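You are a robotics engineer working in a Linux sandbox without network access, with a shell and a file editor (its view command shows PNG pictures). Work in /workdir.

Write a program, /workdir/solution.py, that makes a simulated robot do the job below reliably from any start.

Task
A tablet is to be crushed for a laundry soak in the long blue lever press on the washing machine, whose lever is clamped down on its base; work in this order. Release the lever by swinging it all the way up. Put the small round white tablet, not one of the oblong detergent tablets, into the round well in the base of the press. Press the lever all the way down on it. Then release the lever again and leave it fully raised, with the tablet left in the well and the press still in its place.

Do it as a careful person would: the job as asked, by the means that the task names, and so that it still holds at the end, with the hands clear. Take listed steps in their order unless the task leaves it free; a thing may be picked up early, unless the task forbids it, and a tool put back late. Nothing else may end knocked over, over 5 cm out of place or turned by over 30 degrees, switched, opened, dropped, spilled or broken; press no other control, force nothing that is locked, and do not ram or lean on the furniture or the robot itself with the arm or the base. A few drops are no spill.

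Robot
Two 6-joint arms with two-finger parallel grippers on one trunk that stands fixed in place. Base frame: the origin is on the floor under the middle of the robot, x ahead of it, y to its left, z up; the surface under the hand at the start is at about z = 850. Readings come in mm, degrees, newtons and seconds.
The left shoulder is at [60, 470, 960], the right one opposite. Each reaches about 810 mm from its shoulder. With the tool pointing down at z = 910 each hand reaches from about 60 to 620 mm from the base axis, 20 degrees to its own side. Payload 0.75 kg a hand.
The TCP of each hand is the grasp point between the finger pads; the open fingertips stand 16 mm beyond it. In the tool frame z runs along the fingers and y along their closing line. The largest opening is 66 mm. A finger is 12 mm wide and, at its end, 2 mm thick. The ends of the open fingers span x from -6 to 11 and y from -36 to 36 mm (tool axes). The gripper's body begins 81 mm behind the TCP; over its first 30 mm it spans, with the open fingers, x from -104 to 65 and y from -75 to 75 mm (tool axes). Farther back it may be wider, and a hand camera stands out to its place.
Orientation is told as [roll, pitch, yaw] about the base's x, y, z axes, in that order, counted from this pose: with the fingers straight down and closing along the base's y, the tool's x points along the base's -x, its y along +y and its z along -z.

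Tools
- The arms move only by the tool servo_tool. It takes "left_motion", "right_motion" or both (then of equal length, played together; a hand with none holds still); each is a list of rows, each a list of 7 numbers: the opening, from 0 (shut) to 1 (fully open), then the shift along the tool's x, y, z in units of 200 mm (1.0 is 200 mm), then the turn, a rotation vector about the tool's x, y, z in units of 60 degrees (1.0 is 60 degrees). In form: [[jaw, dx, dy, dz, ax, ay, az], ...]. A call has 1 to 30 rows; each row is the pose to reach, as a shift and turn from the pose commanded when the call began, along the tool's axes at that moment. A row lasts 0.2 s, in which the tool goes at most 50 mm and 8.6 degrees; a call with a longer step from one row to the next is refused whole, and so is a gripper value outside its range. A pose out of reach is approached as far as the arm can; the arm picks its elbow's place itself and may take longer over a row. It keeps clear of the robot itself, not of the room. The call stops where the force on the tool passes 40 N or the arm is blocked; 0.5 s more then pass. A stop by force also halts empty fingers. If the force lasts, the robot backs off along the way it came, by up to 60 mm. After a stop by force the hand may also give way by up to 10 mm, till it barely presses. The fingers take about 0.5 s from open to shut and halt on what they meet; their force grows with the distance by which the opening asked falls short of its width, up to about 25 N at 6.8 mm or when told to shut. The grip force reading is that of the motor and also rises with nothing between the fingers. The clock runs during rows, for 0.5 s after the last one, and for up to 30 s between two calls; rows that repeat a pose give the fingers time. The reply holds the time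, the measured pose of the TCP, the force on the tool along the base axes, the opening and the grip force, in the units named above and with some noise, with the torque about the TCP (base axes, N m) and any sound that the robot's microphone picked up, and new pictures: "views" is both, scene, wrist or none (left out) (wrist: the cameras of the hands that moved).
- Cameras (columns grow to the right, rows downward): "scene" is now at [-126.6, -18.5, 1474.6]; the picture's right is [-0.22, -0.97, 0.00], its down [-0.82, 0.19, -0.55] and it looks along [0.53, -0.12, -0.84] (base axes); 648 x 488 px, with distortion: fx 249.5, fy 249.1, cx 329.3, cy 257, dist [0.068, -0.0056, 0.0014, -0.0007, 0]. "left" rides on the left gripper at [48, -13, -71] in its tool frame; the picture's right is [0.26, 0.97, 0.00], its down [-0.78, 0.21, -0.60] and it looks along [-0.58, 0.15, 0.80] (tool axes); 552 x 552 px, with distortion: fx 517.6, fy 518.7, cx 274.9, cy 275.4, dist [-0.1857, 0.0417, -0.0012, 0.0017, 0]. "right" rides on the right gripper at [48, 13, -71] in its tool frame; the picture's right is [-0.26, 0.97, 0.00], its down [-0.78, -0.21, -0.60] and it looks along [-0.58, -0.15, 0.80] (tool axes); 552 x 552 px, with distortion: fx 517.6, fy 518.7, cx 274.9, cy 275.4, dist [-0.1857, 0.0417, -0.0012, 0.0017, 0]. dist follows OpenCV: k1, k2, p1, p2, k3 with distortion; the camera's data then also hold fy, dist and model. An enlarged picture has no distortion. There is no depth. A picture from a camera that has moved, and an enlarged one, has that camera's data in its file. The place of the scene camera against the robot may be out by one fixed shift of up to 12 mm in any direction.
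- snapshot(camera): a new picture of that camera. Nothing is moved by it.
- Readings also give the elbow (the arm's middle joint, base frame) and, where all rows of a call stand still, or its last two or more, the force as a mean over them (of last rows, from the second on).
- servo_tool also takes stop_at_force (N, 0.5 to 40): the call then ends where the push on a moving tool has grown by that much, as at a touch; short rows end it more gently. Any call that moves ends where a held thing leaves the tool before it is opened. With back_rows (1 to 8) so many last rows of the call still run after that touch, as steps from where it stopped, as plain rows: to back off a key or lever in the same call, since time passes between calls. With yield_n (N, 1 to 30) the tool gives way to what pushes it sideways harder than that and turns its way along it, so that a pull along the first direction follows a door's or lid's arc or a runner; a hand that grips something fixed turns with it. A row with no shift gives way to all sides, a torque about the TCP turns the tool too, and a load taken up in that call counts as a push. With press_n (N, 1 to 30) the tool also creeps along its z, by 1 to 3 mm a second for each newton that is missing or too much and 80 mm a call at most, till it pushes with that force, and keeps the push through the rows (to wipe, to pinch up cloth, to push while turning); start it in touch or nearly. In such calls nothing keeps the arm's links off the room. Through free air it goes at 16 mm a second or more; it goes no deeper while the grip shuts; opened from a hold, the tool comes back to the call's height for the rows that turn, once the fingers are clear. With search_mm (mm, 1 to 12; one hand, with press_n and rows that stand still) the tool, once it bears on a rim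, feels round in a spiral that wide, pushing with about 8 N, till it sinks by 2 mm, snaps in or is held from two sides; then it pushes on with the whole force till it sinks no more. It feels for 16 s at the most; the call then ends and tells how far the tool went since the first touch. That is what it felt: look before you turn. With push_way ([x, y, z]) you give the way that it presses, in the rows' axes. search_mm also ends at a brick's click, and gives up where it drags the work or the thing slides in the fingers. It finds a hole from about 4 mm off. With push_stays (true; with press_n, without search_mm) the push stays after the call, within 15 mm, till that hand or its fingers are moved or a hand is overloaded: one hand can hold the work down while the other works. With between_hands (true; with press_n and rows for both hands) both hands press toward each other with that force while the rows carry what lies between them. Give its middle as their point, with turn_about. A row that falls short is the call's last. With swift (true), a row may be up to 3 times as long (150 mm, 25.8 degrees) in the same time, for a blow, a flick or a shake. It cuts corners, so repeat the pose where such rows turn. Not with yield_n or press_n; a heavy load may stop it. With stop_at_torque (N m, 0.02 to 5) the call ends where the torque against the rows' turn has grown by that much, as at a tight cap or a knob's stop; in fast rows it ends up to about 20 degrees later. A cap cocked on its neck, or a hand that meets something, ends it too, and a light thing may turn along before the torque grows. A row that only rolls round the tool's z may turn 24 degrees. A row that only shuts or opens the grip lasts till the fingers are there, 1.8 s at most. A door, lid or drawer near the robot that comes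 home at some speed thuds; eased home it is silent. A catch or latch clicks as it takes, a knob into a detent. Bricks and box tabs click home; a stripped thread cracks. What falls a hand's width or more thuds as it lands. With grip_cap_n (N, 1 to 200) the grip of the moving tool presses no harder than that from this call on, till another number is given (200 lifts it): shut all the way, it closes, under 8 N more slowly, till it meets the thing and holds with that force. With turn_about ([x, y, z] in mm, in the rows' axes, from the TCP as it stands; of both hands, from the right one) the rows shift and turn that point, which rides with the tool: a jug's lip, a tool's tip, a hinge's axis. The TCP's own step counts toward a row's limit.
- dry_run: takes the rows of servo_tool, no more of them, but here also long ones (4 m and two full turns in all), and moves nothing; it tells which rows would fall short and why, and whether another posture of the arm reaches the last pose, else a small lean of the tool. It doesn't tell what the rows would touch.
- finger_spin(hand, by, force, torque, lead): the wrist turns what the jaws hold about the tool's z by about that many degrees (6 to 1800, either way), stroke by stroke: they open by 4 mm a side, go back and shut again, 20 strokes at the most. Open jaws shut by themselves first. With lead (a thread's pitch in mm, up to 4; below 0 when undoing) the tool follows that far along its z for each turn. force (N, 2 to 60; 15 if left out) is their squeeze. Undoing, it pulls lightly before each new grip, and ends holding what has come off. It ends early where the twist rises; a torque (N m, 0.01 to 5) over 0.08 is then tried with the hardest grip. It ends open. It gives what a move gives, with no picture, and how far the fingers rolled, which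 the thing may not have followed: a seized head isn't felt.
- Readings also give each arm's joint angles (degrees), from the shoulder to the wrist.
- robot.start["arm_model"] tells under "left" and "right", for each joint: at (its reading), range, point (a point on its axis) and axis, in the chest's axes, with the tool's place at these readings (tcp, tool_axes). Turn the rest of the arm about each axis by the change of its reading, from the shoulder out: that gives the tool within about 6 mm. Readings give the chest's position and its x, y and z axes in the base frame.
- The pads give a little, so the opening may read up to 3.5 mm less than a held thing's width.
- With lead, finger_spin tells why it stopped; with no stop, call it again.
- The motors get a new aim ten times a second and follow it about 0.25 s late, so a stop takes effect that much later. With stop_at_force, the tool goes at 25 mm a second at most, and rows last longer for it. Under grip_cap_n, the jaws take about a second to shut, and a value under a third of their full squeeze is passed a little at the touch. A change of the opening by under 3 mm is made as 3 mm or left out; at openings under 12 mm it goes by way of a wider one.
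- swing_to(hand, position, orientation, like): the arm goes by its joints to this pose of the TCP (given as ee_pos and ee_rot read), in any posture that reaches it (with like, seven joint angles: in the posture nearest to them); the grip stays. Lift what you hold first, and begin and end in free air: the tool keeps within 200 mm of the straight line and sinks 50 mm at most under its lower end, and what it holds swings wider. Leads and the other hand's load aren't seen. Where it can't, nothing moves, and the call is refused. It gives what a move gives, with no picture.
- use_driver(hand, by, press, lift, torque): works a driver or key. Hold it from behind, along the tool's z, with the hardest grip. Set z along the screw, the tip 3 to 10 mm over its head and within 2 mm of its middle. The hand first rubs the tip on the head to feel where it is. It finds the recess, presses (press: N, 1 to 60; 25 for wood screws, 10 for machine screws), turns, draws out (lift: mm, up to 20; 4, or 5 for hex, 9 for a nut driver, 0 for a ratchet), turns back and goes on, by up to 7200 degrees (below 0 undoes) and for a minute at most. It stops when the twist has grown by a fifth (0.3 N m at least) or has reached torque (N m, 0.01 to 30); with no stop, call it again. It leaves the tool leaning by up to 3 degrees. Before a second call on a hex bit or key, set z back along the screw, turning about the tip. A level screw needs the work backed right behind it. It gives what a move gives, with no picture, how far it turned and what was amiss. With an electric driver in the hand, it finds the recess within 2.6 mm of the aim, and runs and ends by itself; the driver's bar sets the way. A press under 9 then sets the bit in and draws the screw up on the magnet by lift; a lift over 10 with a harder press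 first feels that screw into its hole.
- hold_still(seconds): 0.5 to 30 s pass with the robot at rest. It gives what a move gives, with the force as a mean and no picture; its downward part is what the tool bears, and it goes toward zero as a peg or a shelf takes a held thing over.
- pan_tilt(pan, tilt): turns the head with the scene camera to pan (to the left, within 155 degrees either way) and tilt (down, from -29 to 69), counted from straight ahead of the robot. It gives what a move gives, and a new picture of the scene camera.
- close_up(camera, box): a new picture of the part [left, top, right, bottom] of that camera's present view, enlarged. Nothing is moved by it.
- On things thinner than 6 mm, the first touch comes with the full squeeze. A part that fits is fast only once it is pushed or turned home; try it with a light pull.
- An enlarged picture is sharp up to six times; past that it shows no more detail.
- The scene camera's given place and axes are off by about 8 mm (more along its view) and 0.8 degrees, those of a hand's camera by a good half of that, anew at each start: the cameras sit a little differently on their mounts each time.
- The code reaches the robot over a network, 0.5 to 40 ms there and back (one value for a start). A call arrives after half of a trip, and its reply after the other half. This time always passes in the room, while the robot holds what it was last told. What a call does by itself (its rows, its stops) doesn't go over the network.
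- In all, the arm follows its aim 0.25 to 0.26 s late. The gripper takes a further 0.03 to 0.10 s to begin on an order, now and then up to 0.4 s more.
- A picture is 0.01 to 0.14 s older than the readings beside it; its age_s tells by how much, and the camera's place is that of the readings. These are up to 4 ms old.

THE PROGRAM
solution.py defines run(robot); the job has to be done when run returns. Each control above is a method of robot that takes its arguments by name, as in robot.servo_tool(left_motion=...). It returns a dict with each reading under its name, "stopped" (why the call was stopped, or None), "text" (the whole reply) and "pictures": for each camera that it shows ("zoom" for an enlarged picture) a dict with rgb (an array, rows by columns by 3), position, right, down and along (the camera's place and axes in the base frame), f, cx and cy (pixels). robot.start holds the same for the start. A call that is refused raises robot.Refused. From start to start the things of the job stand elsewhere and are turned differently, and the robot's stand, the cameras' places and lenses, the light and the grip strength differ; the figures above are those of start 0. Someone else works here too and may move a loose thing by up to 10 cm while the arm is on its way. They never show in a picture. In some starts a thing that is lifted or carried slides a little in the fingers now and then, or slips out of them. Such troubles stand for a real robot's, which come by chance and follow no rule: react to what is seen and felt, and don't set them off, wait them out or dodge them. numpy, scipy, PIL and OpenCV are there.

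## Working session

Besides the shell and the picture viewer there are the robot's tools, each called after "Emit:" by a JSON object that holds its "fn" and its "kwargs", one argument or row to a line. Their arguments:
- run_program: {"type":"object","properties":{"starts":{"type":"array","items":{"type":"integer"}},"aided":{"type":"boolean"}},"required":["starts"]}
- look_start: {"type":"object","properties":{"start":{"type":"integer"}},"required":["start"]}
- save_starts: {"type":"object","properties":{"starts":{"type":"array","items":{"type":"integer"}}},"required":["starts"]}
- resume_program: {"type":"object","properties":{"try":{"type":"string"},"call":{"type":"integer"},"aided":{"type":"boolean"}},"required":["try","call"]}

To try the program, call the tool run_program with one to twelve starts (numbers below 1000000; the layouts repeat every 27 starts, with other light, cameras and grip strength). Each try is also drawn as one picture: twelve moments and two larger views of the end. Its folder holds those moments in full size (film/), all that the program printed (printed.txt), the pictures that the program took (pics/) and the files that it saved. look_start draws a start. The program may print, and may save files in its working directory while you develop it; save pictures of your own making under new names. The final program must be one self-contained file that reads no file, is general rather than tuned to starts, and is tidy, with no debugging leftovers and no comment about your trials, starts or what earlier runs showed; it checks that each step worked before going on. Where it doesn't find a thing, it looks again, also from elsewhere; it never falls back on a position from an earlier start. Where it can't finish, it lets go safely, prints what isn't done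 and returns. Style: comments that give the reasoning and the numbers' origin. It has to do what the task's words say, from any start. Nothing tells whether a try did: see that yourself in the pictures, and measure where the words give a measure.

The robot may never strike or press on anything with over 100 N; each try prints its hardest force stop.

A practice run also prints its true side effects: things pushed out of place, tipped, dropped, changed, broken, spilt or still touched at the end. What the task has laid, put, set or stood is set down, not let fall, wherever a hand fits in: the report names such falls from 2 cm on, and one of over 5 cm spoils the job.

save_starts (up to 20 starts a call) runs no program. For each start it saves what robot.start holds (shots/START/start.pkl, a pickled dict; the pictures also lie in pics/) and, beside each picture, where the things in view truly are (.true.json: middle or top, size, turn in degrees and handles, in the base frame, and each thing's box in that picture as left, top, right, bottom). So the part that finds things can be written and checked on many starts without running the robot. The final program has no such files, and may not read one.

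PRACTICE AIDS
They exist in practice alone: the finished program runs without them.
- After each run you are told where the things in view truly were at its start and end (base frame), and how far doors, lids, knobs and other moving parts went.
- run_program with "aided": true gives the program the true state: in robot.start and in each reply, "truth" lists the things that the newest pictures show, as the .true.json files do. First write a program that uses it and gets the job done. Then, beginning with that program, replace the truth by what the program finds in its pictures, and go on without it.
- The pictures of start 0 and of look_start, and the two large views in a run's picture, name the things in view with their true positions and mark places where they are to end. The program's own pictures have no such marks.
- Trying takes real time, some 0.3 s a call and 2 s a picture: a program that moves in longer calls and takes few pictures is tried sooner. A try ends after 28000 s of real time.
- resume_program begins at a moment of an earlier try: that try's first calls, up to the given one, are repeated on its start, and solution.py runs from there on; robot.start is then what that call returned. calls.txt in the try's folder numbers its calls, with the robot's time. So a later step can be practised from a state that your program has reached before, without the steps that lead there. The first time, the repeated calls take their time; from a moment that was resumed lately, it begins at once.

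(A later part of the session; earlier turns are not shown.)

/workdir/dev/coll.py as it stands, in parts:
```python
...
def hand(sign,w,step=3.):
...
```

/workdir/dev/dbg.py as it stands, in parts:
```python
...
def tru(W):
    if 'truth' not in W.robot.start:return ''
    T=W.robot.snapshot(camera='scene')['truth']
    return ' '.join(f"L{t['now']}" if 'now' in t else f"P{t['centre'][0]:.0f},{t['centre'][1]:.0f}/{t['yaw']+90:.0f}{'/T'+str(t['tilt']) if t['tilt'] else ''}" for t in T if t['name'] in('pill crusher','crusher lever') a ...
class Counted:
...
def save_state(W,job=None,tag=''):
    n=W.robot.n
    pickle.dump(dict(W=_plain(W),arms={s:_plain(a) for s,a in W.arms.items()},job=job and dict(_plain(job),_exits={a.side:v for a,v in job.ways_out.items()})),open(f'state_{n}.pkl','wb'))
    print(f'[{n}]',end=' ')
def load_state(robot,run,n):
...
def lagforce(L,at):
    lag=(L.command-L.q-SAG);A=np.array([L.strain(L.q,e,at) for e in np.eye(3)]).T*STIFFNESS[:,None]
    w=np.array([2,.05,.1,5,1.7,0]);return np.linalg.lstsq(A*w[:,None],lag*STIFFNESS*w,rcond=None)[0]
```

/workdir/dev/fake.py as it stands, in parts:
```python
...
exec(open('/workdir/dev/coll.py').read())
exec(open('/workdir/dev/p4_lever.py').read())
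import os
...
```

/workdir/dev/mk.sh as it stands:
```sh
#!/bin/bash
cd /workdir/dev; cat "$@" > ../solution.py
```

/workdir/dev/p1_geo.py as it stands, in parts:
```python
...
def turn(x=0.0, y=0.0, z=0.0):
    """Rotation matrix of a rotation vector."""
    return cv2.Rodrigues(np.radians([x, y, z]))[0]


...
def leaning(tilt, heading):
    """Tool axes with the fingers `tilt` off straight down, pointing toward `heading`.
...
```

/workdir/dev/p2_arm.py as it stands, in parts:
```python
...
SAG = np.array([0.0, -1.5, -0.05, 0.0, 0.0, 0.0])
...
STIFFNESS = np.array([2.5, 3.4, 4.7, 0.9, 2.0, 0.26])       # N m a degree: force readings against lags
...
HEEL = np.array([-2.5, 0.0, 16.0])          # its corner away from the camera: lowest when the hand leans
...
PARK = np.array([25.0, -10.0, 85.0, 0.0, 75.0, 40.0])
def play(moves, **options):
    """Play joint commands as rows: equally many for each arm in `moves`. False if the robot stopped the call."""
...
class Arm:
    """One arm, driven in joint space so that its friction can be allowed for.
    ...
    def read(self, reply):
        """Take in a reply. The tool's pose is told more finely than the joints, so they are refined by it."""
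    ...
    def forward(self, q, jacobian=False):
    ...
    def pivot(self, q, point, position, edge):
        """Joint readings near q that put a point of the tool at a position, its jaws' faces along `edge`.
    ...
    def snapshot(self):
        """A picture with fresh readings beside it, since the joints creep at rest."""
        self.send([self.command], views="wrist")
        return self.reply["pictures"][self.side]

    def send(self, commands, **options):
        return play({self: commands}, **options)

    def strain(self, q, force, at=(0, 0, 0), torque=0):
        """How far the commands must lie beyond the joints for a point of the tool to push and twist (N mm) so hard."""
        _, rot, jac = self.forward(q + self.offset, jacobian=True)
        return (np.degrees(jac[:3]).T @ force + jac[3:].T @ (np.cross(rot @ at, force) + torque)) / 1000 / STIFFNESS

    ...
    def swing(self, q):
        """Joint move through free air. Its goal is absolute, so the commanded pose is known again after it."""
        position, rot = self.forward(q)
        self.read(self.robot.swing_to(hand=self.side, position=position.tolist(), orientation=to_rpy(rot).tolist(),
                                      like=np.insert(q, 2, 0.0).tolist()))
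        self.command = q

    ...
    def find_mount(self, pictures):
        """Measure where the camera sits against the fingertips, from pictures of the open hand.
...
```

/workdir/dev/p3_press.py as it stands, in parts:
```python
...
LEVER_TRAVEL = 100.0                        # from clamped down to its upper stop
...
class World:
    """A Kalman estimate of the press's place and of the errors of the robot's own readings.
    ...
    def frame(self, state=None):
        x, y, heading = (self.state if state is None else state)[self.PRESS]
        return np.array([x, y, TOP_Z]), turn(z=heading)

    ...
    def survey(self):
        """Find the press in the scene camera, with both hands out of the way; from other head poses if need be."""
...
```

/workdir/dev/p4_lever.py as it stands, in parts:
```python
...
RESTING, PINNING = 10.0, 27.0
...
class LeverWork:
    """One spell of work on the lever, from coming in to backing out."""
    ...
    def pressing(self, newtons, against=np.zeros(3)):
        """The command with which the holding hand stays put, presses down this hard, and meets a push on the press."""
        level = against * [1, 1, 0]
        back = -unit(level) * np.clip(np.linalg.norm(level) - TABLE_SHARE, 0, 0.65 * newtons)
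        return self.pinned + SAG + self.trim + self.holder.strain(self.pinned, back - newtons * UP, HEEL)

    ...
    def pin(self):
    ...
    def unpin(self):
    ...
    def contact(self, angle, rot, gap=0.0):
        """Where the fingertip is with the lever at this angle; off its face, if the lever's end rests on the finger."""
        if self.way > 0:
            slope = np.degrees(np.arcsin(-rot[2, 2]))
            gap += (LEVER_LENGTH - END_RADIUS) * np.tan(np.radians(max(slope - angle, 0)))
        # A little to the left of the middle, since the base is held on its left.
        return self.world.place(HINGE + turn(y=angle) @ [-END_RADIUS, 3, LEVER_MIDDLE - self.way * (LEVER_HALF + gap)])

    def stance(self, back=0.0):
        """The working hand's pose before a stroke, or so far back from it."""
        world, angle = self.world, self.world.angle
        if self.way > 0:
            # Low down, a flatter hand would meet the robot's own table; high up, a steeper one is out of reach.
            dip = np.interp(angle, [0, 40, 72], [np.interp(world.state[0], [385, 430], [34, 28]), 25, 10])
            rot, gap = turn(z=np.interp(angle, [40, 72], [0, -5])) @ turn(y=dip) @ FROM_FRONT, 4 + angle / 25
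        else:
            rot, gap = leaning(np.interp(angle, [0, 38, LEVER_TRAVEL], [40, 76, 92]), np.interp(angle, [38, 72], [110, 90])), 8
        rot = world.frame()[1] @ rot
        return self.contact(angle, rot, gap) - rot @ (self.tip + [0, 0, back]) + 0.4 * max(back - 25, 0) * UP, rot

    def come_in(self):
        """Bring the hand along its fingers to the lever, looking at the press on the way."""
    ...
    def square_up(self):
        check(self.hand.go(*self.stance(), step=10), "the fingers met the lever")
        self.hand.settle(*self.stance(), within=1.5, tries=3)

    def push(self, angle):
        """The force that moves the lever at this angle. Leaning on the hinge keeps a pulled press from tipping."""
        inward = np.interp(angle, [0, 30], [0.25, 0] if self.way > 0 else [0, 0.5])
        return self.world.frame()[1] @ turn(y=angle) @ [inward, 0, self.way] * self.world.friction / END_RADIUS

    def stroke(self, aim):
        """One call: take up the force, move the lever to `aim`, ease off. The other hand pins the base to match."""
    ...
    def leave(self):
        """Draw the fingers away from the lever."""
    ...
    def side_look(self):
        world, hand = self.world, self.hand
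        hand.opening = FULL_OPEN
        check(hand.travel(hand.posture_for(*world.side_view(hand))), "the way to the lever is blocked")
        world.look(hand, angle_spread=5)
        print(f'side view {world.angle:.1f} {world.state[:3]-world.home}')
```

```bash
cd /workdir/dev; python3 - <<'EOF'
s=open('p4_lever.py').read()
s=s.replace("turn(z=np.interp(angle, [40, 72], [0, 10]))","turn(z=np.interp(angle, [40, 72], [0, -5]))")
s=s.replace("leaning(np.interp(angle, [0, 60, LEVER_TRAVEL], [40, 85, 92]), np.interp(angle, [30, 80], [105, 90])), 8","leaning(np.interp(angle, [0, 38, LEVER_TRAVEL], [40, 76, 92]), np.interp(angle, [38, 72], [110, 90])), 8")
open('p4_lever.py','w').write(s)
EOF
python3 t_plan.py
cat > e32.py <<'EOF'
def run(robot):
    robot=Counted(robot)
    arms={s:Arm(robot,s) for s in('left','right')};W=World(robot,arms)
    for s,a in arms.items():
        a.swing(PARK);a.find_mount([robot.start['pictures'][s],a.snapshot()])
    W.survey();W.friction=3300
    j=LeverWork(W,100);j.side_look();j.pin();j.come_in();save_state(W,j)
    try:
        for a in(38,72,103):j.square_up();j.stroke(a)
        j.leave();j.unpin();j.side_look();save_state(W,j)
        j=LeverWork(W,0);j.pin();j.come_in();save_state(W,j)
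        for a in(72,38,-3):j.square_up();j.stroke(a)
        j.leave();j.unpin();j.side_look()
    except Slip as e:print(e)
EOF
./mk.sh p1_geo.py p2_arm.py p3_press.py p4_lever.py dbg.py e32.py
```

```text
(383, 0) t=112  ['38:h-1,d-1', '72:h3,d7', '104:h5,d8', '72:h113,d-2', '38:h112,d20', '-3:h105,d53']
 square_+/r-lever:3fing1 square_+/hands:9brk stroke+38/hands:10fing-1 square_-/r-lever:7fing1
(400, -50) t=110  ['38:h-1,d-3', '72:h4,d7', '104:h8,d8', '72:h113,d-2', '38:h113,d20', '-3:h114,d53']
 square_+/r-lever:4fing1 square_+/hands:12fing-1 stroke+38/hands:12fing-1 square_-/r-lever:7fing1
(490, 3) t=110  ['38:h-1,d-5', '72:h7,d6', '104:h12,d8', '72:h113,d-2', '38:h113,d20', '-3:h116,d53']
 square_+/r-lever:4fing1 square_-/r-lever:7fing1
(401, 50) t=113  ['38:h-1,d-3', '72:h3,d7', '104:h5,d8', '72:h113,d-2', '38:h112,d20', '-3:h101,d53']
 square_+/r-lever:4fing1 square_+/hands:12fing-1 stroke+38/hands:12fing-1 square_-/r-lever:7fing1
(462, 50) t=110  ['38:h-1,d-5', '72:h5,d6', '104:h8,d8', '72:h113,d-2', '38:h112,d20', '-3:h109,d53']
 square_+/r-lever:4fing1 square_-/r-lever:7fing1
(475, -50) t=110  ['38:h-1,d-5', '72:h7,d6', '104:h14,d8', '72:h113,d-2', '38:h114,d20', '-3:h119,d53']
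 square_+/r-lever:4fing1 square_-/r-lever:7fing1
```

Emit:
{"fn": "run_program", "kwargs": {
  "starts": [8],
  "aided": true
}}

```text
start 8: the program ran to its end; ended at 55 s after 42 calls; force stops 1, the hardest at 40 N; side effects: none; picture: runs/054_start8/film.png
truly, at the start (base frame, mm): crusher lever middle [487.0, 3.0, 885.0], turned to 0.0 degrees (shut -100.0, open 0.0); tablet middle [480.0, -117.0, 879.0], turned 90.0 degrees; pill crusher top [520.0, 3.0, 863.0], turned -90.0 degrees; gall soap bar middle [480.0, -117.0, 863.0], turned 90.0 degrees; button middle [500.0, 103.0, 852.0], turned 90.0 degrees; pill crusher middle [490.0, 3.0, 872.0], turned -90.0 degrees; washing machine program dial middle [349.0, -115.0, 776.0], turned to -0.0 degrees (shut 0.0, open 315.0); washing machine soap drawer middle [440.0, 66.0, 770.0], slid to 0.0 (shut 0.0, open 200.0); tumble dryer start button middle [337.0, 255.0, 760.0], slid to -0.0 (shut 0.0, open 2.0); washing machine power button middle [357.0, -270.0, 760.0], slid to -0.0 (shut 0.0, open 2.0)
truly, at the end (base frame, mm): crusher lever middle [509.0, 4.0, 943.0], turned to -44.3 degrees (shut -100.0, open 0.0); tablet middle [480.0, -117.0, 879.0], turned 90.0 degrees; pill crusher top [519.0, 4.0, 863.0], turned -90.0 degrees; pill crusher middle [489.0, 4.0, 872.0], turned -90.0 degrees; button middle [500.0, 103.0, 852.0], turned 90.0 degrees; washing machine soap drawer middle [440.0, 66.0, 770.0], slid to 0.0 (shut 0.0, open 200.0); gall soap bar middle [480.0, -117.0, 863.0], turned 90.0 degrees; washing machine program dial middle [349.0, -115.0, 776.0], turned to -0.0 degrees (shut 0.0, open 315.0); dosing cup middle [650.0, 143.0, 880.0], turned 90.0 degrees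; bottle cap middle [750.0, 23.0, 1063.0], turned -90.0 degrees; laundry liquid bottle middle [750.0, 23.0, 959.0], turned -90.0 degrees; cleaning cloth middle [518.0, 352.0, 853.0], its own corners [[629.0, 238.0, 854.0], [634.0, 455.0, 853.0], [414.0, 462.0, 854.0], [409.0, 244.0, 853.0]], 100% lying open; sponge middle [550.0, -330.0, 866.0]; tablet tub middle [770.0, -197.0, 872.0], turned 90.0 degrees; detergent tablet middle [791.0, -167.0, 861.0], turned 96.0 degrees
truly, parts that move: crusher lever turns from -100 (shut) to 0 (open) degrees: 0 at the start, -44.3 to 0 on the way, -44.3 at the end; washing machine program dial turns from 0 (shut) to 315 (open) degrees: -0 at the start, -0 to -0 on the way, -0 at the end; washing machine soap drawer slides from 0 (shut) to 200 (open) mm: 0 at the start, 0 to 0 on the way, 0 at the end; tumble dryer start button slides from 0 (shut) to 2 (open) mm: -0 at the start, -0 to -0 on the way, -0 at the end; washing machine power button slides from 0 (shut) to 2 (open) mm: -0 at the start, -0 to -0 on the way, -0 at the end; tumble dryer power button slides from 0 (shut) to 2 (open) mm: -0 at the start, -0 to -0 on the way, -0 at the end; tumble dryer program dial turns from 0 (shut) to 315 (open) degrees: -0 at the start, -0 to -0 on the way, -0 at the end; washing machine start button slides from 0 (shut) to 2 (open) mm: -0 at the start, -0 to -0 on the way, -0 at the end
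  1s q0.99 z1 a-0.4 [479.6   0.3  -0.6];side view -0.0 [0. 0. 0.]
 pin [-81.7  22.2   7.9]
[30] 0>38 f3300 H[-0.4  0.4  0.2] d[-0.  -0.1  0.2  0.2 -0.2  0.2] L-37.4 P489,4/0
stopped in row 6 (left hand): the force on the tool passed its limit at 40 N (the readings are from after the stop); the commanded pose is now the measured one
38>72 f3300 H[0.9 0.4 0.4] d[ 6.2  0.   0.  18.8 10.6 -6.8] L-44.3 P489,4/0
a stroke was stopped
```

```bash
cd /workdir/dev; cat >> dbg.py <<'EOF'
def taus(L):
    _,rot,jac=L.forward(L.q,jacobian=True)
    return -(np.degrees(jac[:3]).T@L.force/1000+jac[3:].T@L.torque),(L.command-L.q-SAG)*STIFFNESS
EOF
cat > e34.py <<'EOF'
def run(robot):
    W,j=load_state(robot,'054_start8',30);L=j.holder;hand=j.hand
    def show(t):
        a,b=taus(L);print(t,'F',L.force,'tau',a,'lag',b,'dq',np.round((L.q-q0)*100).astype(int),'true',lagforce(L,HEEL))
    q0=L.q;print('trim',j.trim*STIFFNESS)
    L.send([L.command]*3);show('rest')
    j.square_up();j.stroke(38);show('after');j.square_up();save_state(W,j);j.pinned=L.q;q=hand.q
    for ang,load in((38,0),(38,.2),(38,.6),(38,1),(42,1),(46,1),(50,1),(54,1),(54,.4),(54,0)):
        q=hand.pivot(q,j.tip,j.contact(ang,hand.forward(q+hand.offset)[1]),W.frame()[1][:,1]);push=load*j.push(ang)
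        ok=play({hand:[q+SAG+hand.strain(q,push,j.tip)]*3,L:[j.pressing(min(RESTING+2*np.linalg.norm(push),PINNING),push)]*3})
        show(f'{ang} {load}');print('    ',lagforce(hand,j.tip),hand.force,tru(W))
        if not ok:break
EOF
./mk.sh p1_geo.py p2_arm.py p3_press.py p4_lever.py dbg.py e34.py
```

```text
(no output)
```

Emit:
{"fn": "resume_program", "kwargs": {
  "try": "054_start8",
  "call": 30,
  "aided": true
}}

```text
start 8: the program ran to its end; ended at 59 s after 20 calls; force stops 1, the hardest at 40 N; side effects: none; picture: runs/055_start8/film.png
truly, at the start (base frame, mm): crusher lever middle [487.0, 3.0, 885.0], turned to 0.0 degrees (shut -100.0, open 0.0); tablet middle [480.0, -117.0, 879.0], turned 90.0 degrees; pill crusher top [520.0, 3.0, 863.0], turned -90.0 degrees; gall soap bar middle [480.0, -117.0, 863.0], turned 90.0 degrees; button middle [500.0, 103.0, 852.0], turned 90.0 degrees; pill crusher middle [490.0, 3.0, 872.0], turned -90.0 degrees; washing machine program dial middle [349.0, -115.0, 776.0], turned to -0.0 degrees (shut 0.0, open 315.0); washing machine soap drawer middle [440.0, 66.0, 770.0], slid to 0.0 (shut 0.0, open 200.0); tumble dryer start button middle [337.0, 255.0, 760.0], slid to -0.0 (shut 0.0, open 2.0); washing machine power button middle [357.0, -270.0, 760.0], slid to -0.0 (shut 0.0, open 2.0)
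truly, at the end (base frame, mm): crusher lever middle [510.0, 4.0, 944.0], turned to -45.0 degrees (shut -100.0, open 0.0); pill crusher top [519.0, 4.0, 863.0], turned -90.0 degrees; pill crusher middle [489.0, 4.0, 872.0], turned -90.0 degrees; button middle [500.0, 103.0, 852.0], turned 90.0 degrees; washing machine soap drawer middle [440.0, 66.0, 770.0], slid to 0.0 (shut 0.0, open 200.0); gall soap bar middle [480.0, -117.0, 863.0], turned 90.0 degrees; washing machine program dial middle [349.0, -115.0, 776.0], turned to -0.0 degrees (shut 0.0, open 315.0); tumble dryer start button middle [337.0, 255.0, 760.0], slid to -0.0 (shut 0.0, open 2.0); dosing cup middle [650.0, 143.0, 880.0], turned 90.0 degrees; bottle cap middle [750.0, 23.0, 1063.0], turned -90.0 degrees; laundry liquid bottle middle [750.0, 23.0, 959.0], turned -90.0 degrees; cleaning cloth middle [518.0, 352.0, 853.0], its own corners [[629.0, 238.0, 854.0], [634.0, 455.0, 853.0], [414.0, 462.0, 854.0], [409.0, 244.0, 853.0]], 100% lying open; tumble dryer power button middle [337.0, 360.0, 760.0], slid to -0.0 (shut 0.0, open 2.0); sponge middle [550.0, -330.0, 866.0]; tablet tub middle [770.0, -197.0, 872.0], turned 90.0 degrees; detergent tablet middle [791.0, -167.0, 861.0], turned 96.0 degrees
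truly, parts that move: crusher lever turns from -100 (shut) to 0 (open) degrees: 0 at the start, -45 to 0 on the way, -45 at the end; washing machine program dial turns from 0 (shut) to 315 (open) degrees: -0 at the start, -0 to -0 on the way, -0 at the end; washing machine soap drawer slides from 0 (shut) to 200 (open) mm: 0 at the start, 0 to 0 on the way, 0 at the end; tumble dryer start button slides from 0 (shut) to 2 (open) mm: -0 at the start, -0 to -0 on the way, -0 at the end; washing machine power button slides from 0 (shut) to 2 (open) mm: -0 at the start, -0 to -0 on the way, -0 at the end; tumble dryer power button slides from 0 (shut) to 2 (open) mm: -0 at the start, -0 to -0 on the way, -0 at the end; tumble dryer program dial turns from 0 (shut) to 315 (open) degrees: -0 at the start, -0 to -0 on the way, -0 at the end; washing machine start button slides from 0 (shut) to 2 (open) mm: -0 at the start, -0 to -0 on the way, -0 at the end
trim [ 0.   0.9 -1.9 -0.   0.   0. ]
rest F [ 6.3 -5.7  8.5] tau [ 0.7  5.4  5.4 -1.5  1.3 -0. ] lag [ 0.1  5.9  2.4 -1.1 -0.1  0. ] dq [ -2 -11  15   3   2   1] true [  0.1  -0.3 -10.7]
0>38 f3300 H[-0.  -0.1 -0. ] d[ 0.2 -0.   0.5  0.3  0.1  0.2] L-37.8 P490,4/0
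after F [ 6.3 -5.  10.6] tau [ 0.8  6.4  5.9 -1.5  1.1  0.1] lag [-0.2  6.5  1.5 -0.7  0.2 -0. ] dq [  7 -16  14 -29 -10  12] true [-0.8  1.6 -5.5]
[38] 38 0 F [ 1.  -3.2  8.8] tau [-0.7  5.1  3.8 -1.3  0.2 -0.1] lag [-0.1  6.5  1.  -1.1  0.2  0. ] dq [  9 -21  23 -25 -24   8] true [-1.1  1.6 -8.7]
     [2.8 2.8 1.9] [ 0.9  2.9 -0.7] L-37.6 P489,4/0
38 0.2 F [ 0.5 -2.7 16.9] tau [-0.5  9.7  6.5 -2.3  0.3 -0.1] lag [-0.1 10.7  3.3 -1.7  0.5 -0. ] dq [ 12 -24  26 -39 -37  21] true [ -2.    2.9 -13.6]
     [4.7 2.4 3.8] [ 0.3 10.4 -1.7] L-37.7 P489,4/0
38 0.6 F [ 3.3 -4.1 26. ] tau [ 0.4 15.2 10.7 -3.4  1.2 -0.2] lag [ 1.1 16.2  7.1 -2.7  1.1  0. ] dq [ 13 -24  29 -37 -38  -4] true [ -5.    3.1 -23.2]
     [ 8.2  1.1 10.1] [ -8.4  -3.9 -11.5] L-37.7 P489,4/0
38 1 F [10.  -5.1 25.9] tau [ 3.1 15.7 12.5 -3.3  2.7 -0.1] lag [ 3.1 16.6  8.  -2.6  2.   0.1] dq [ 13 -27  32 -37 -38  -5] true [ -9.6   3.  -23.3]
     [13.2  1.5 15.4] [-13.5   0.6 -17.5] L-37.8 P489,4/0
42 1 F [17.9 -7.9 28.7] tau [ 4.9 17.4 15.4 -3.6  3.7  0.1] lag [ 3.6 16.7  8.2 -2.6  2.3  0.1] dq [ 12 -29  34 -36 -38  -6] true [-10.6   3.  -23.4]
     [13.6  0.7 14.2] [-10.1  14.6 -13.2] L-41.9 P489,4/0
stopped in row 3 (left hand): the force on the tool passed its limit at 40 N (the readings are from after the stop); the commanded pose is now the measured one
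46 1 F [-4.   1.9 -0.4] tau [-0.8 -0.4 -1.2  0.1 -0.5 -0.1] lag [0. 0. 0. 0. 0. 0.] dq [  3 -34  38 -37 -48  -4] true [-0.  0. -0.]
     [-0. -0. -0.] [-0.5 -1.1 -0.2] L-45.0 P489,4/0
```

```bash
cd /workdir/dev; cat > e34.py <<'EOF'
def run(robot):
    W,j=load_state(robot,'054_start8',30);L=j.holder;hand=j.hand
    q0=L.q
    def series(t,cmd,n=8,other=None):
        print(t)
        for i in range(n):
            ok=play({L:[cmd],**({hand:[other]} if other is not None else {})});a,b=taus(L)
            print('   F',L.force,'T',np.round(L.torque*10),'tau-lag',a-b,'dq',np.round((L.q-q0)*100).astype(int),'R',hand.force)
            if not ok:break
    series('rest',j.pressing(10),6)
    series('25',j.pressing(25),8)
    series('25 H8',j.pressing(25,np.array([8.,0,0])),6)
    print(L.reply['text'])
EOF
./mk.sh p1_geo.py p2_arm.py p3_press.py p4_lever.py dbg.py e34.py
```

```text
(no output)
```

Emit:
{"fn": "resume_program", "kwargs": {
  "try": "054_start8",
  "call": 30
}}

```text
start 8: the program ran to its end; ended at 55 s after 20 calls; force stops 0; side effects: pill crusher is still touched; picture: runs/056_start8/film.png
truly, at the start (base frame, mm): crusher lever middle [487.0, 3.0, 885.0], turned to 0.0 degrees (shut -100.0, open 0.0); tablet middle [480.0, -117.0, 879.0], turned 90.0 degrees; pill crusher top [520.0, 3.0, 863.0], turned -90.0 degrees; gall soap bar middle [480.0, -117.0, 863.0], turned 90.0 degrees; button middle [500.0, 103.0, 852.0], turned 90.0 degrees; pill crusher middle [490.0, 3.0, 872.0], turned -90.0 degrees; washing machine program dial middle [349.0, -115.0, 776.0], turned to -0.0 degrees (shut 0.0, open 315.0); washing machine soap drawer middle [440.0, 66.0, 770.0], slid to 0.0 (shut 0.0, open 200.0); tumble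 dryer start button middle [337.0, 255.0, 760.0], slid to -0.0 (shut 0.0, open 2.0); washing machine power button middle [357.0, -270.0, 760.0], slid to -0.0 (shut 0.0, open 2.0)
truly, at the end (base frame, mm): crusher lever middle [487.0, 4.0, 885.0], turned to 0.0 degrees (shut -100.0, open 0.0); pill crusher top [519.0, 4.0, 863.0], turned -90.0 degrees; pill crusher middle [489.0, 4.0, 872.0], turned -90.0 degrees; washing machine soap drawer middle [440.0, 66.0, 770.0], slid to 0.0 (shut 0.0, open 200.0); gall soap bar middle [480.0, -117.0, 863.0], turned 90.0 degrees; dosing cup middle [650.0, 143.0, 880.0], turned 90.0 degrees; cleaning cloth middle [518.0, 352.0, 853.0], its own corners [[629.0, 238.0, 854.0], [634.0, 455.0, 853.0], [414.0, 462.0, 854.0], [409.0, 244.0, 853.0]], 100% lying open; laundry liquid bottle middle [750.0, 23.0, 959.0], turned -90.0 degrees; sponge middle [550.0, -330.0, 866.0]; bottle cap middle [750.0, 23.0, 1063.0], turned -90.0 degrees; tablet tub middle [770.0, -197.0, 872.0], turned 90.0 degrees; detergent tablet middle [791.0, -167.0, 861.0], turned 96.0 degrees
truly, parts that move: crusher lever turns from -100 (shut) to 0 (open) degrees: 0 at the start, 0 to 0 on the way, 0 at the end; washing machine program dial turns from 0 (shut) to 315 (open) degrees: -0 at the start, -0 to -0 on the way, -0 at the end; washing machine soap drawer slides from 0 (shut) to 200 (open) mm: 0 at the start, 0 to 0 on the way, 0 at the end; tumble dryer start button slides from 0 (shut) to 2 (open) mm: -0 at the start, -0 to -0 on the way, -0 at the end; washing machine power button slides from 0 (shut) to 2 (open) mm: -0 at the start, -0 to -0 on the way, -0 at the end
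9 -1.3  1.1 -0.1] dq [  2 -14  21  -8 -19  -4] R [ -7.1 -19.2   2.8]
   F [ 8.1 -5.8 27.2] T [-4.  4. -0.] tau-lag [ 1.5  0.6  6.6 -1.2  1.1 -0.2] dq [  2 -14  21  -8 -19  -4] R [ -7.1 -19.2   2.8]
   F [ 8.4 -5.9 26.6] T [-5.  4. -1.] tau-lag [ 1.6  0.3  6.5 -1.1  1.1 -0.2] dq [  2 -14  21  -8 -19  -4] R [ -7.1 -19.2   2.8]
   F [ 7.5 -6.  26.2] T [-4.  4. -0.] tau-lag [ 1.2 -0.1  6.6 -1.   0.7 -0.2] dq [  5 -19  29  -5 -33  -7] R [ -7.1 -19.2   2.8]
   F [ 6.3 -5.5 26.9] T [-4.  3. -1.] tau-lag [ 0.9  0.2  6.5 -1.   0.5 -0.2] dq [  5 -19  29  -5 -33  -7] R [ -7.1 -19.2   2.8]
   F [ 6.6 -6.5 26.6] T [-5.  3. -1.] tau-lag [ 0.6  0.1  6.8 -1.1  0.5 -0.2] dq [  6 -20  32  -4 -34  -7] R [ -7.1 -19.2   2.8]
   F [ 6.3 -5.8 26.6] T [-4.  4. -0.] tau-lag [ 0.9 -0.   6.3 -1.2  0.5 -0.2] dq [  8 -20  27 -22 -33  10] R [ -7.1 -19.2   2.8]
25 H8
   F [ 8.2 -5.1 25.3] T [-4. -2.  3.] tau-lag [ 0.5 -0.5  5.4 -0.9  0.8 -0.1] dq [  7 -18  23 -23 -25   4] R [ -7.1 -19.2   2.8]
   F [ 9.1 -4.9 26.3] T [-4. -1.  3.] tau-lag [ 0.9  0.   5.8 -1.   0.9 -0.1] dq [  7 -19  23 -25 -24   6] R [ -7.1 -19.2   2.8]
   F [ 8.9 -5.7 25.7] T [-4. -1.  3.] tau-lag [ 0.6 -0.3  5.8 -1.   0.8 -0.1] dq [  8 -21  25 -24 -25   5] R [ -7.1 -19.2   2.8]
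   F [ 8.6 -5.2 25.8] T [-4. -1.  2.] tau-lag [ 0.6 -0.3  5.8 -1.   0.8 -0.1] dq [  7 -22  27 -23 -25   4] R [ -7.1 -19.2   2.8]
   F [ 8.9 -4.7 25.8] T [-4. -1.  3.] tau-lag [ 0.9 -0.4  5.8 -0.9  0.8 -0.1] dq [  7 -22  27 -23 -25   3] R [ -7.1 -19.2   2.8]
   F [ 8.9 -5.  26.4] T [-4. -1.  3.] tau-lag [ 0.8 -0.1  6.2 -1.   0.8 -0.1] dq [  8 -23  29 -22 -26   3] R [ -7.1 -19.2   2.8]
time: 55.4
left_ee_pos: [411.4, 37.2, 877.7]
left_ee_rot: [-0.6, 43.4, 83.8]
left_wrist_force: [8.9, -5.0, 26.4]
left_mean force: [7.81, -5.07, 26.18]
left_wrist_torque: [-0.41, -0.12, 0.27]
left_gripper_width: 0.0
left_gripper_force: 20.6
left_joint angles: [39.1, 33.0, 0.0, 88.5, 53.7, 45.2, 88.1]
left_elbow: [226.0, 335.2, 1179.0]
right_ee_pos: [376.5, 13.2, 918.7]
right_ee_rot: [-63.1, 0.3, 89.9]
right_wrist_force: [-2.6, -7.0, 2.7]
right_mean force: [-2.85, -6.89, 2.86]
right_wrist_torque: [-0.08, 0.04, -0.18]
right_gripper_width: 66.0
right_gripper_force: 0.0
right_joint angles: [74.0, 40.2, 0.0, 78.0, -71.6, 64.8, 19.8]
right_elbow: [126.3, -239.9, 1151.1]
left joints allow a turn about the tool's z of: [260.0, -80.0]
chest position: [-0.2, 0.1, 960.0]
chest axes: [[1.0, 0.0, 0.0002], [0.0, 1.0, 0.0001], [-0.0002, -0.0001, 1.0]]
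head pan, tilt: [-0.1, 45.0]
```

```bash
cd /workdir/dev; ls; wc -l p1_geo.py p2_arm.py p3_press.py p4_lever.py dbg.py e32.py; cat p1_geo.py
```

```text
V.pkl
V3.pkl
an10.py
an11.py
an12.py
an13.py
an14.py
an15.py
an16.py
an17.py
an18.py
an19.py
an20.py
an21.py
an22.py
an23.py
an24.py
an25.py
an26.py
an27.py
an28.py
an3.py
an31.py
an32.py
an33.py
an34.py
an4.py
an5.py
an6.py
an7.py
an8.py
an9.py
base.py
cal1.py
cal2.py
cal3.py
coll.py
dbg.py
e1.py
e10.py
e11.py
e12.py
e13.py
e13f.py
e14.py
e15.py
e16.py
e17.py
e18.py
e19.py
e2.py
e20.py
e21.py
e22.py
e23.py
e24.py
e25.py
e26.py
e27.py
e28.py
e29.py
e3.py
e30.py
e31.py
e32.py
e33.py
e34.py
e4.py
e5.py
e6.py
e7.py
e8.py
e9.py
fake.py
fing.py
fing2.py
kin.py
mk.sh
off.py
p1_geo.py
p2_arm.py
p3_press.py
p4_hook.py
p4_lever.py
p4_old.py
p4_old2.py
p4_old3.py
p4_pinch.py
p4_spanner.py
reach.py
setup12.py
t_draw.py
t_look.py
t_plan.py
t_rough.py
t_rough2.py
vis0.py
  121 p1_geo.py
  279 p2_arm.py
  303 p3_press.py
  175 p4_lever.py
   67 dbg.py
   14 e32.py
  959 total
from collections import namedtuple
from itertools import product

import cv2
import numpy as np
from scipy.ndimage import gaussian_filter, map_coordinates
from scipy.optimize import least_squares

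# ------------------------------------------------------------------ geometry
# Millimetres and degrees throughout. A pose is (position, rotation matrix).

UP = np.array([0.0, 0.0, 1.0])
TOOL_DOWN = np.diag([-1.0, 1.0, -1.0])      # the tool's axes at roll = pitch = yaw = 0
TOP_Z = 850.0                               # top of the washing machine


class Trouble(Exception):
    """A step that can't be finished; the text says what isn't done."""


class Slip(Exception):
    """Something didn't go as planned; letting go, looking again and starting over may mend it."""


def check(condition, complaint):
    if not condition:
        raise Slip(complaint)


def turn(x=0.0, y=0.0, z=0.0):
    """Rotation matrix of a rotation vector."""
    return cv2.Rodrigues(np.radians([x, y, z]))[0]


def rotvec(rot):
    return np.degrees(cv2.Rodrigues(np.ascontiguousarray(rot))[0].ravel())


def unit(v):
    return v / np.maximum(np.linalg.norm(v, axis=-1, keepdims=True), 1e-9)


def from_rpy(rpy):
    return turn(z=rpy[2]) @ turn(y=rpy[1]) @ turn(x=rpy[0]) @ TOOL_DOWN


def to_rpy(rot):
    m = rot @ TOOL_DOWN
    return np.degrees([np.arctan2(m[2, 1], m[2, 2]), -np.arcsin(m[2, 0]), np.arctan2(m[1, 0], m[0, 0])])


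def leaning(tilt, heading):
    """Tool axes with the fingers `tilt` off straight down, pointing toward `heading`.

    The jaws close level and the camera is on the upper side, from where it
    looks down past the fingertips at the work.
    """
    return turn(z=heading) @ turn(y=-tilt) @ TOOL_DOWN @ turn(z=180)


class Camera:
    """A picture with its lens and a pose (columns of `axes`: right, down, along)."""

    def __init__(self, picture, position=None, axes=None):
        self.picture = picture
        self.position = np.array(picture["position"], float) if position is None else position
        self.axes = np.column_stack([picture[k] for k in ("right", "down", "along")]) if axes is None else axes
        self.focal = np.array([picture["f"], picture.get("fy", picture["f"])], float)
        self.centre = np.array([picture["cx"], picture["cy"]], float)
        self.dist = np.array(picture.get("dist", np.zeros(5)), float)

    def nudged(self, error, about=None):
        """The camera shifted by error[:3] and turned by error[3:] about a point (its own place)."""
        about = self.position if about is None else about
        rot = turn(*error[3:])
        return Camera(self.picture, about + rot @ (self.position - about) + error[:3], rot @ self.axes)

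    def within(self, origin, rot):
        """The same camera, told in the frame that has this pose."""
        return Camera(self.picture, (self.position - origin) @ rot, rot.T @ self.axes)

    def project(self, points):
        local = (np.atleast_2d(points) - self.position) @ self.axes
        x, y = (local[:, :2] / np.maximum(local[:, 2:], 1.0)).T
        k1, k2, p1, p2, k3 = self.dist
        r2 = x * x + y * y
        k = 1 + r2 * (k1 + r2 * (k2 + r2 * k3))
        bent = np.column_stack([x * k + 2 * p1 * x * y + p2 * (r2 + 2 * x * x),
                                y * k + p1 * (r2 + 2 * y * y) + 2 * p2 * x * y])
        return bent * self.focal + self.centre

    def on_level(self, pixels, z):
        """The points at height z that these pixels show."""
        bent = (np.atleast_2d(pixels).astype(float) - self.centre) / self.focal
        flat = cv2.undistortPoints(bent[:, None], np.eye(3), self.dist)[:, 0]
        rays = np.column_stack([flat, np.ones(len(flat))]) @ self.axes.T
        return self.position + rays * ((z - self.position[2]) / np.minimum(rays[:, 2:], -1e-3))


def sample(image, pixels, outside=np.nan):
    return map_coordinates(image, [pixels[..., 1], pixels[..., 0]], order=1, cval=outside)


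def find_steps(image, pixels, normals, reach, least, allowed):
    """Seek along each normal, within `reach` pixels, the steepest rise of `image`.

    allowed(before, after) gets the pixels 4 px either side of each candidate.
    Returns which normals met a rise of `least` per pixel, and where.
    """
    offsets = np.arange(-reach - 1, reach + 1.5)
    line = pixels[:, None] + normals[:, None] * offsets[:, None]
    slope = np.nan_to_num(np.gradient(sample(image, line), axis=1))
    side = 4 * normals[:, None]
    score = np.where(allowed(line - side, line + side), slope, 0)
    best = score[:, 1:-1].argmax(axis=1) + 1
    rows = np.arange(len(best))
    a, b, c = slope[rows, best - 1], slope[rows, best], slope[rows, best + 1]
    found = (score[rows, best] > least) & (b >= a) & (b >= c)
    peak = offsets[best] + 0.5 * (a - c) / np.minimum(a - 2 * b + c, -1e-6)
    return found, pixels + normals * peak[:, None]
```

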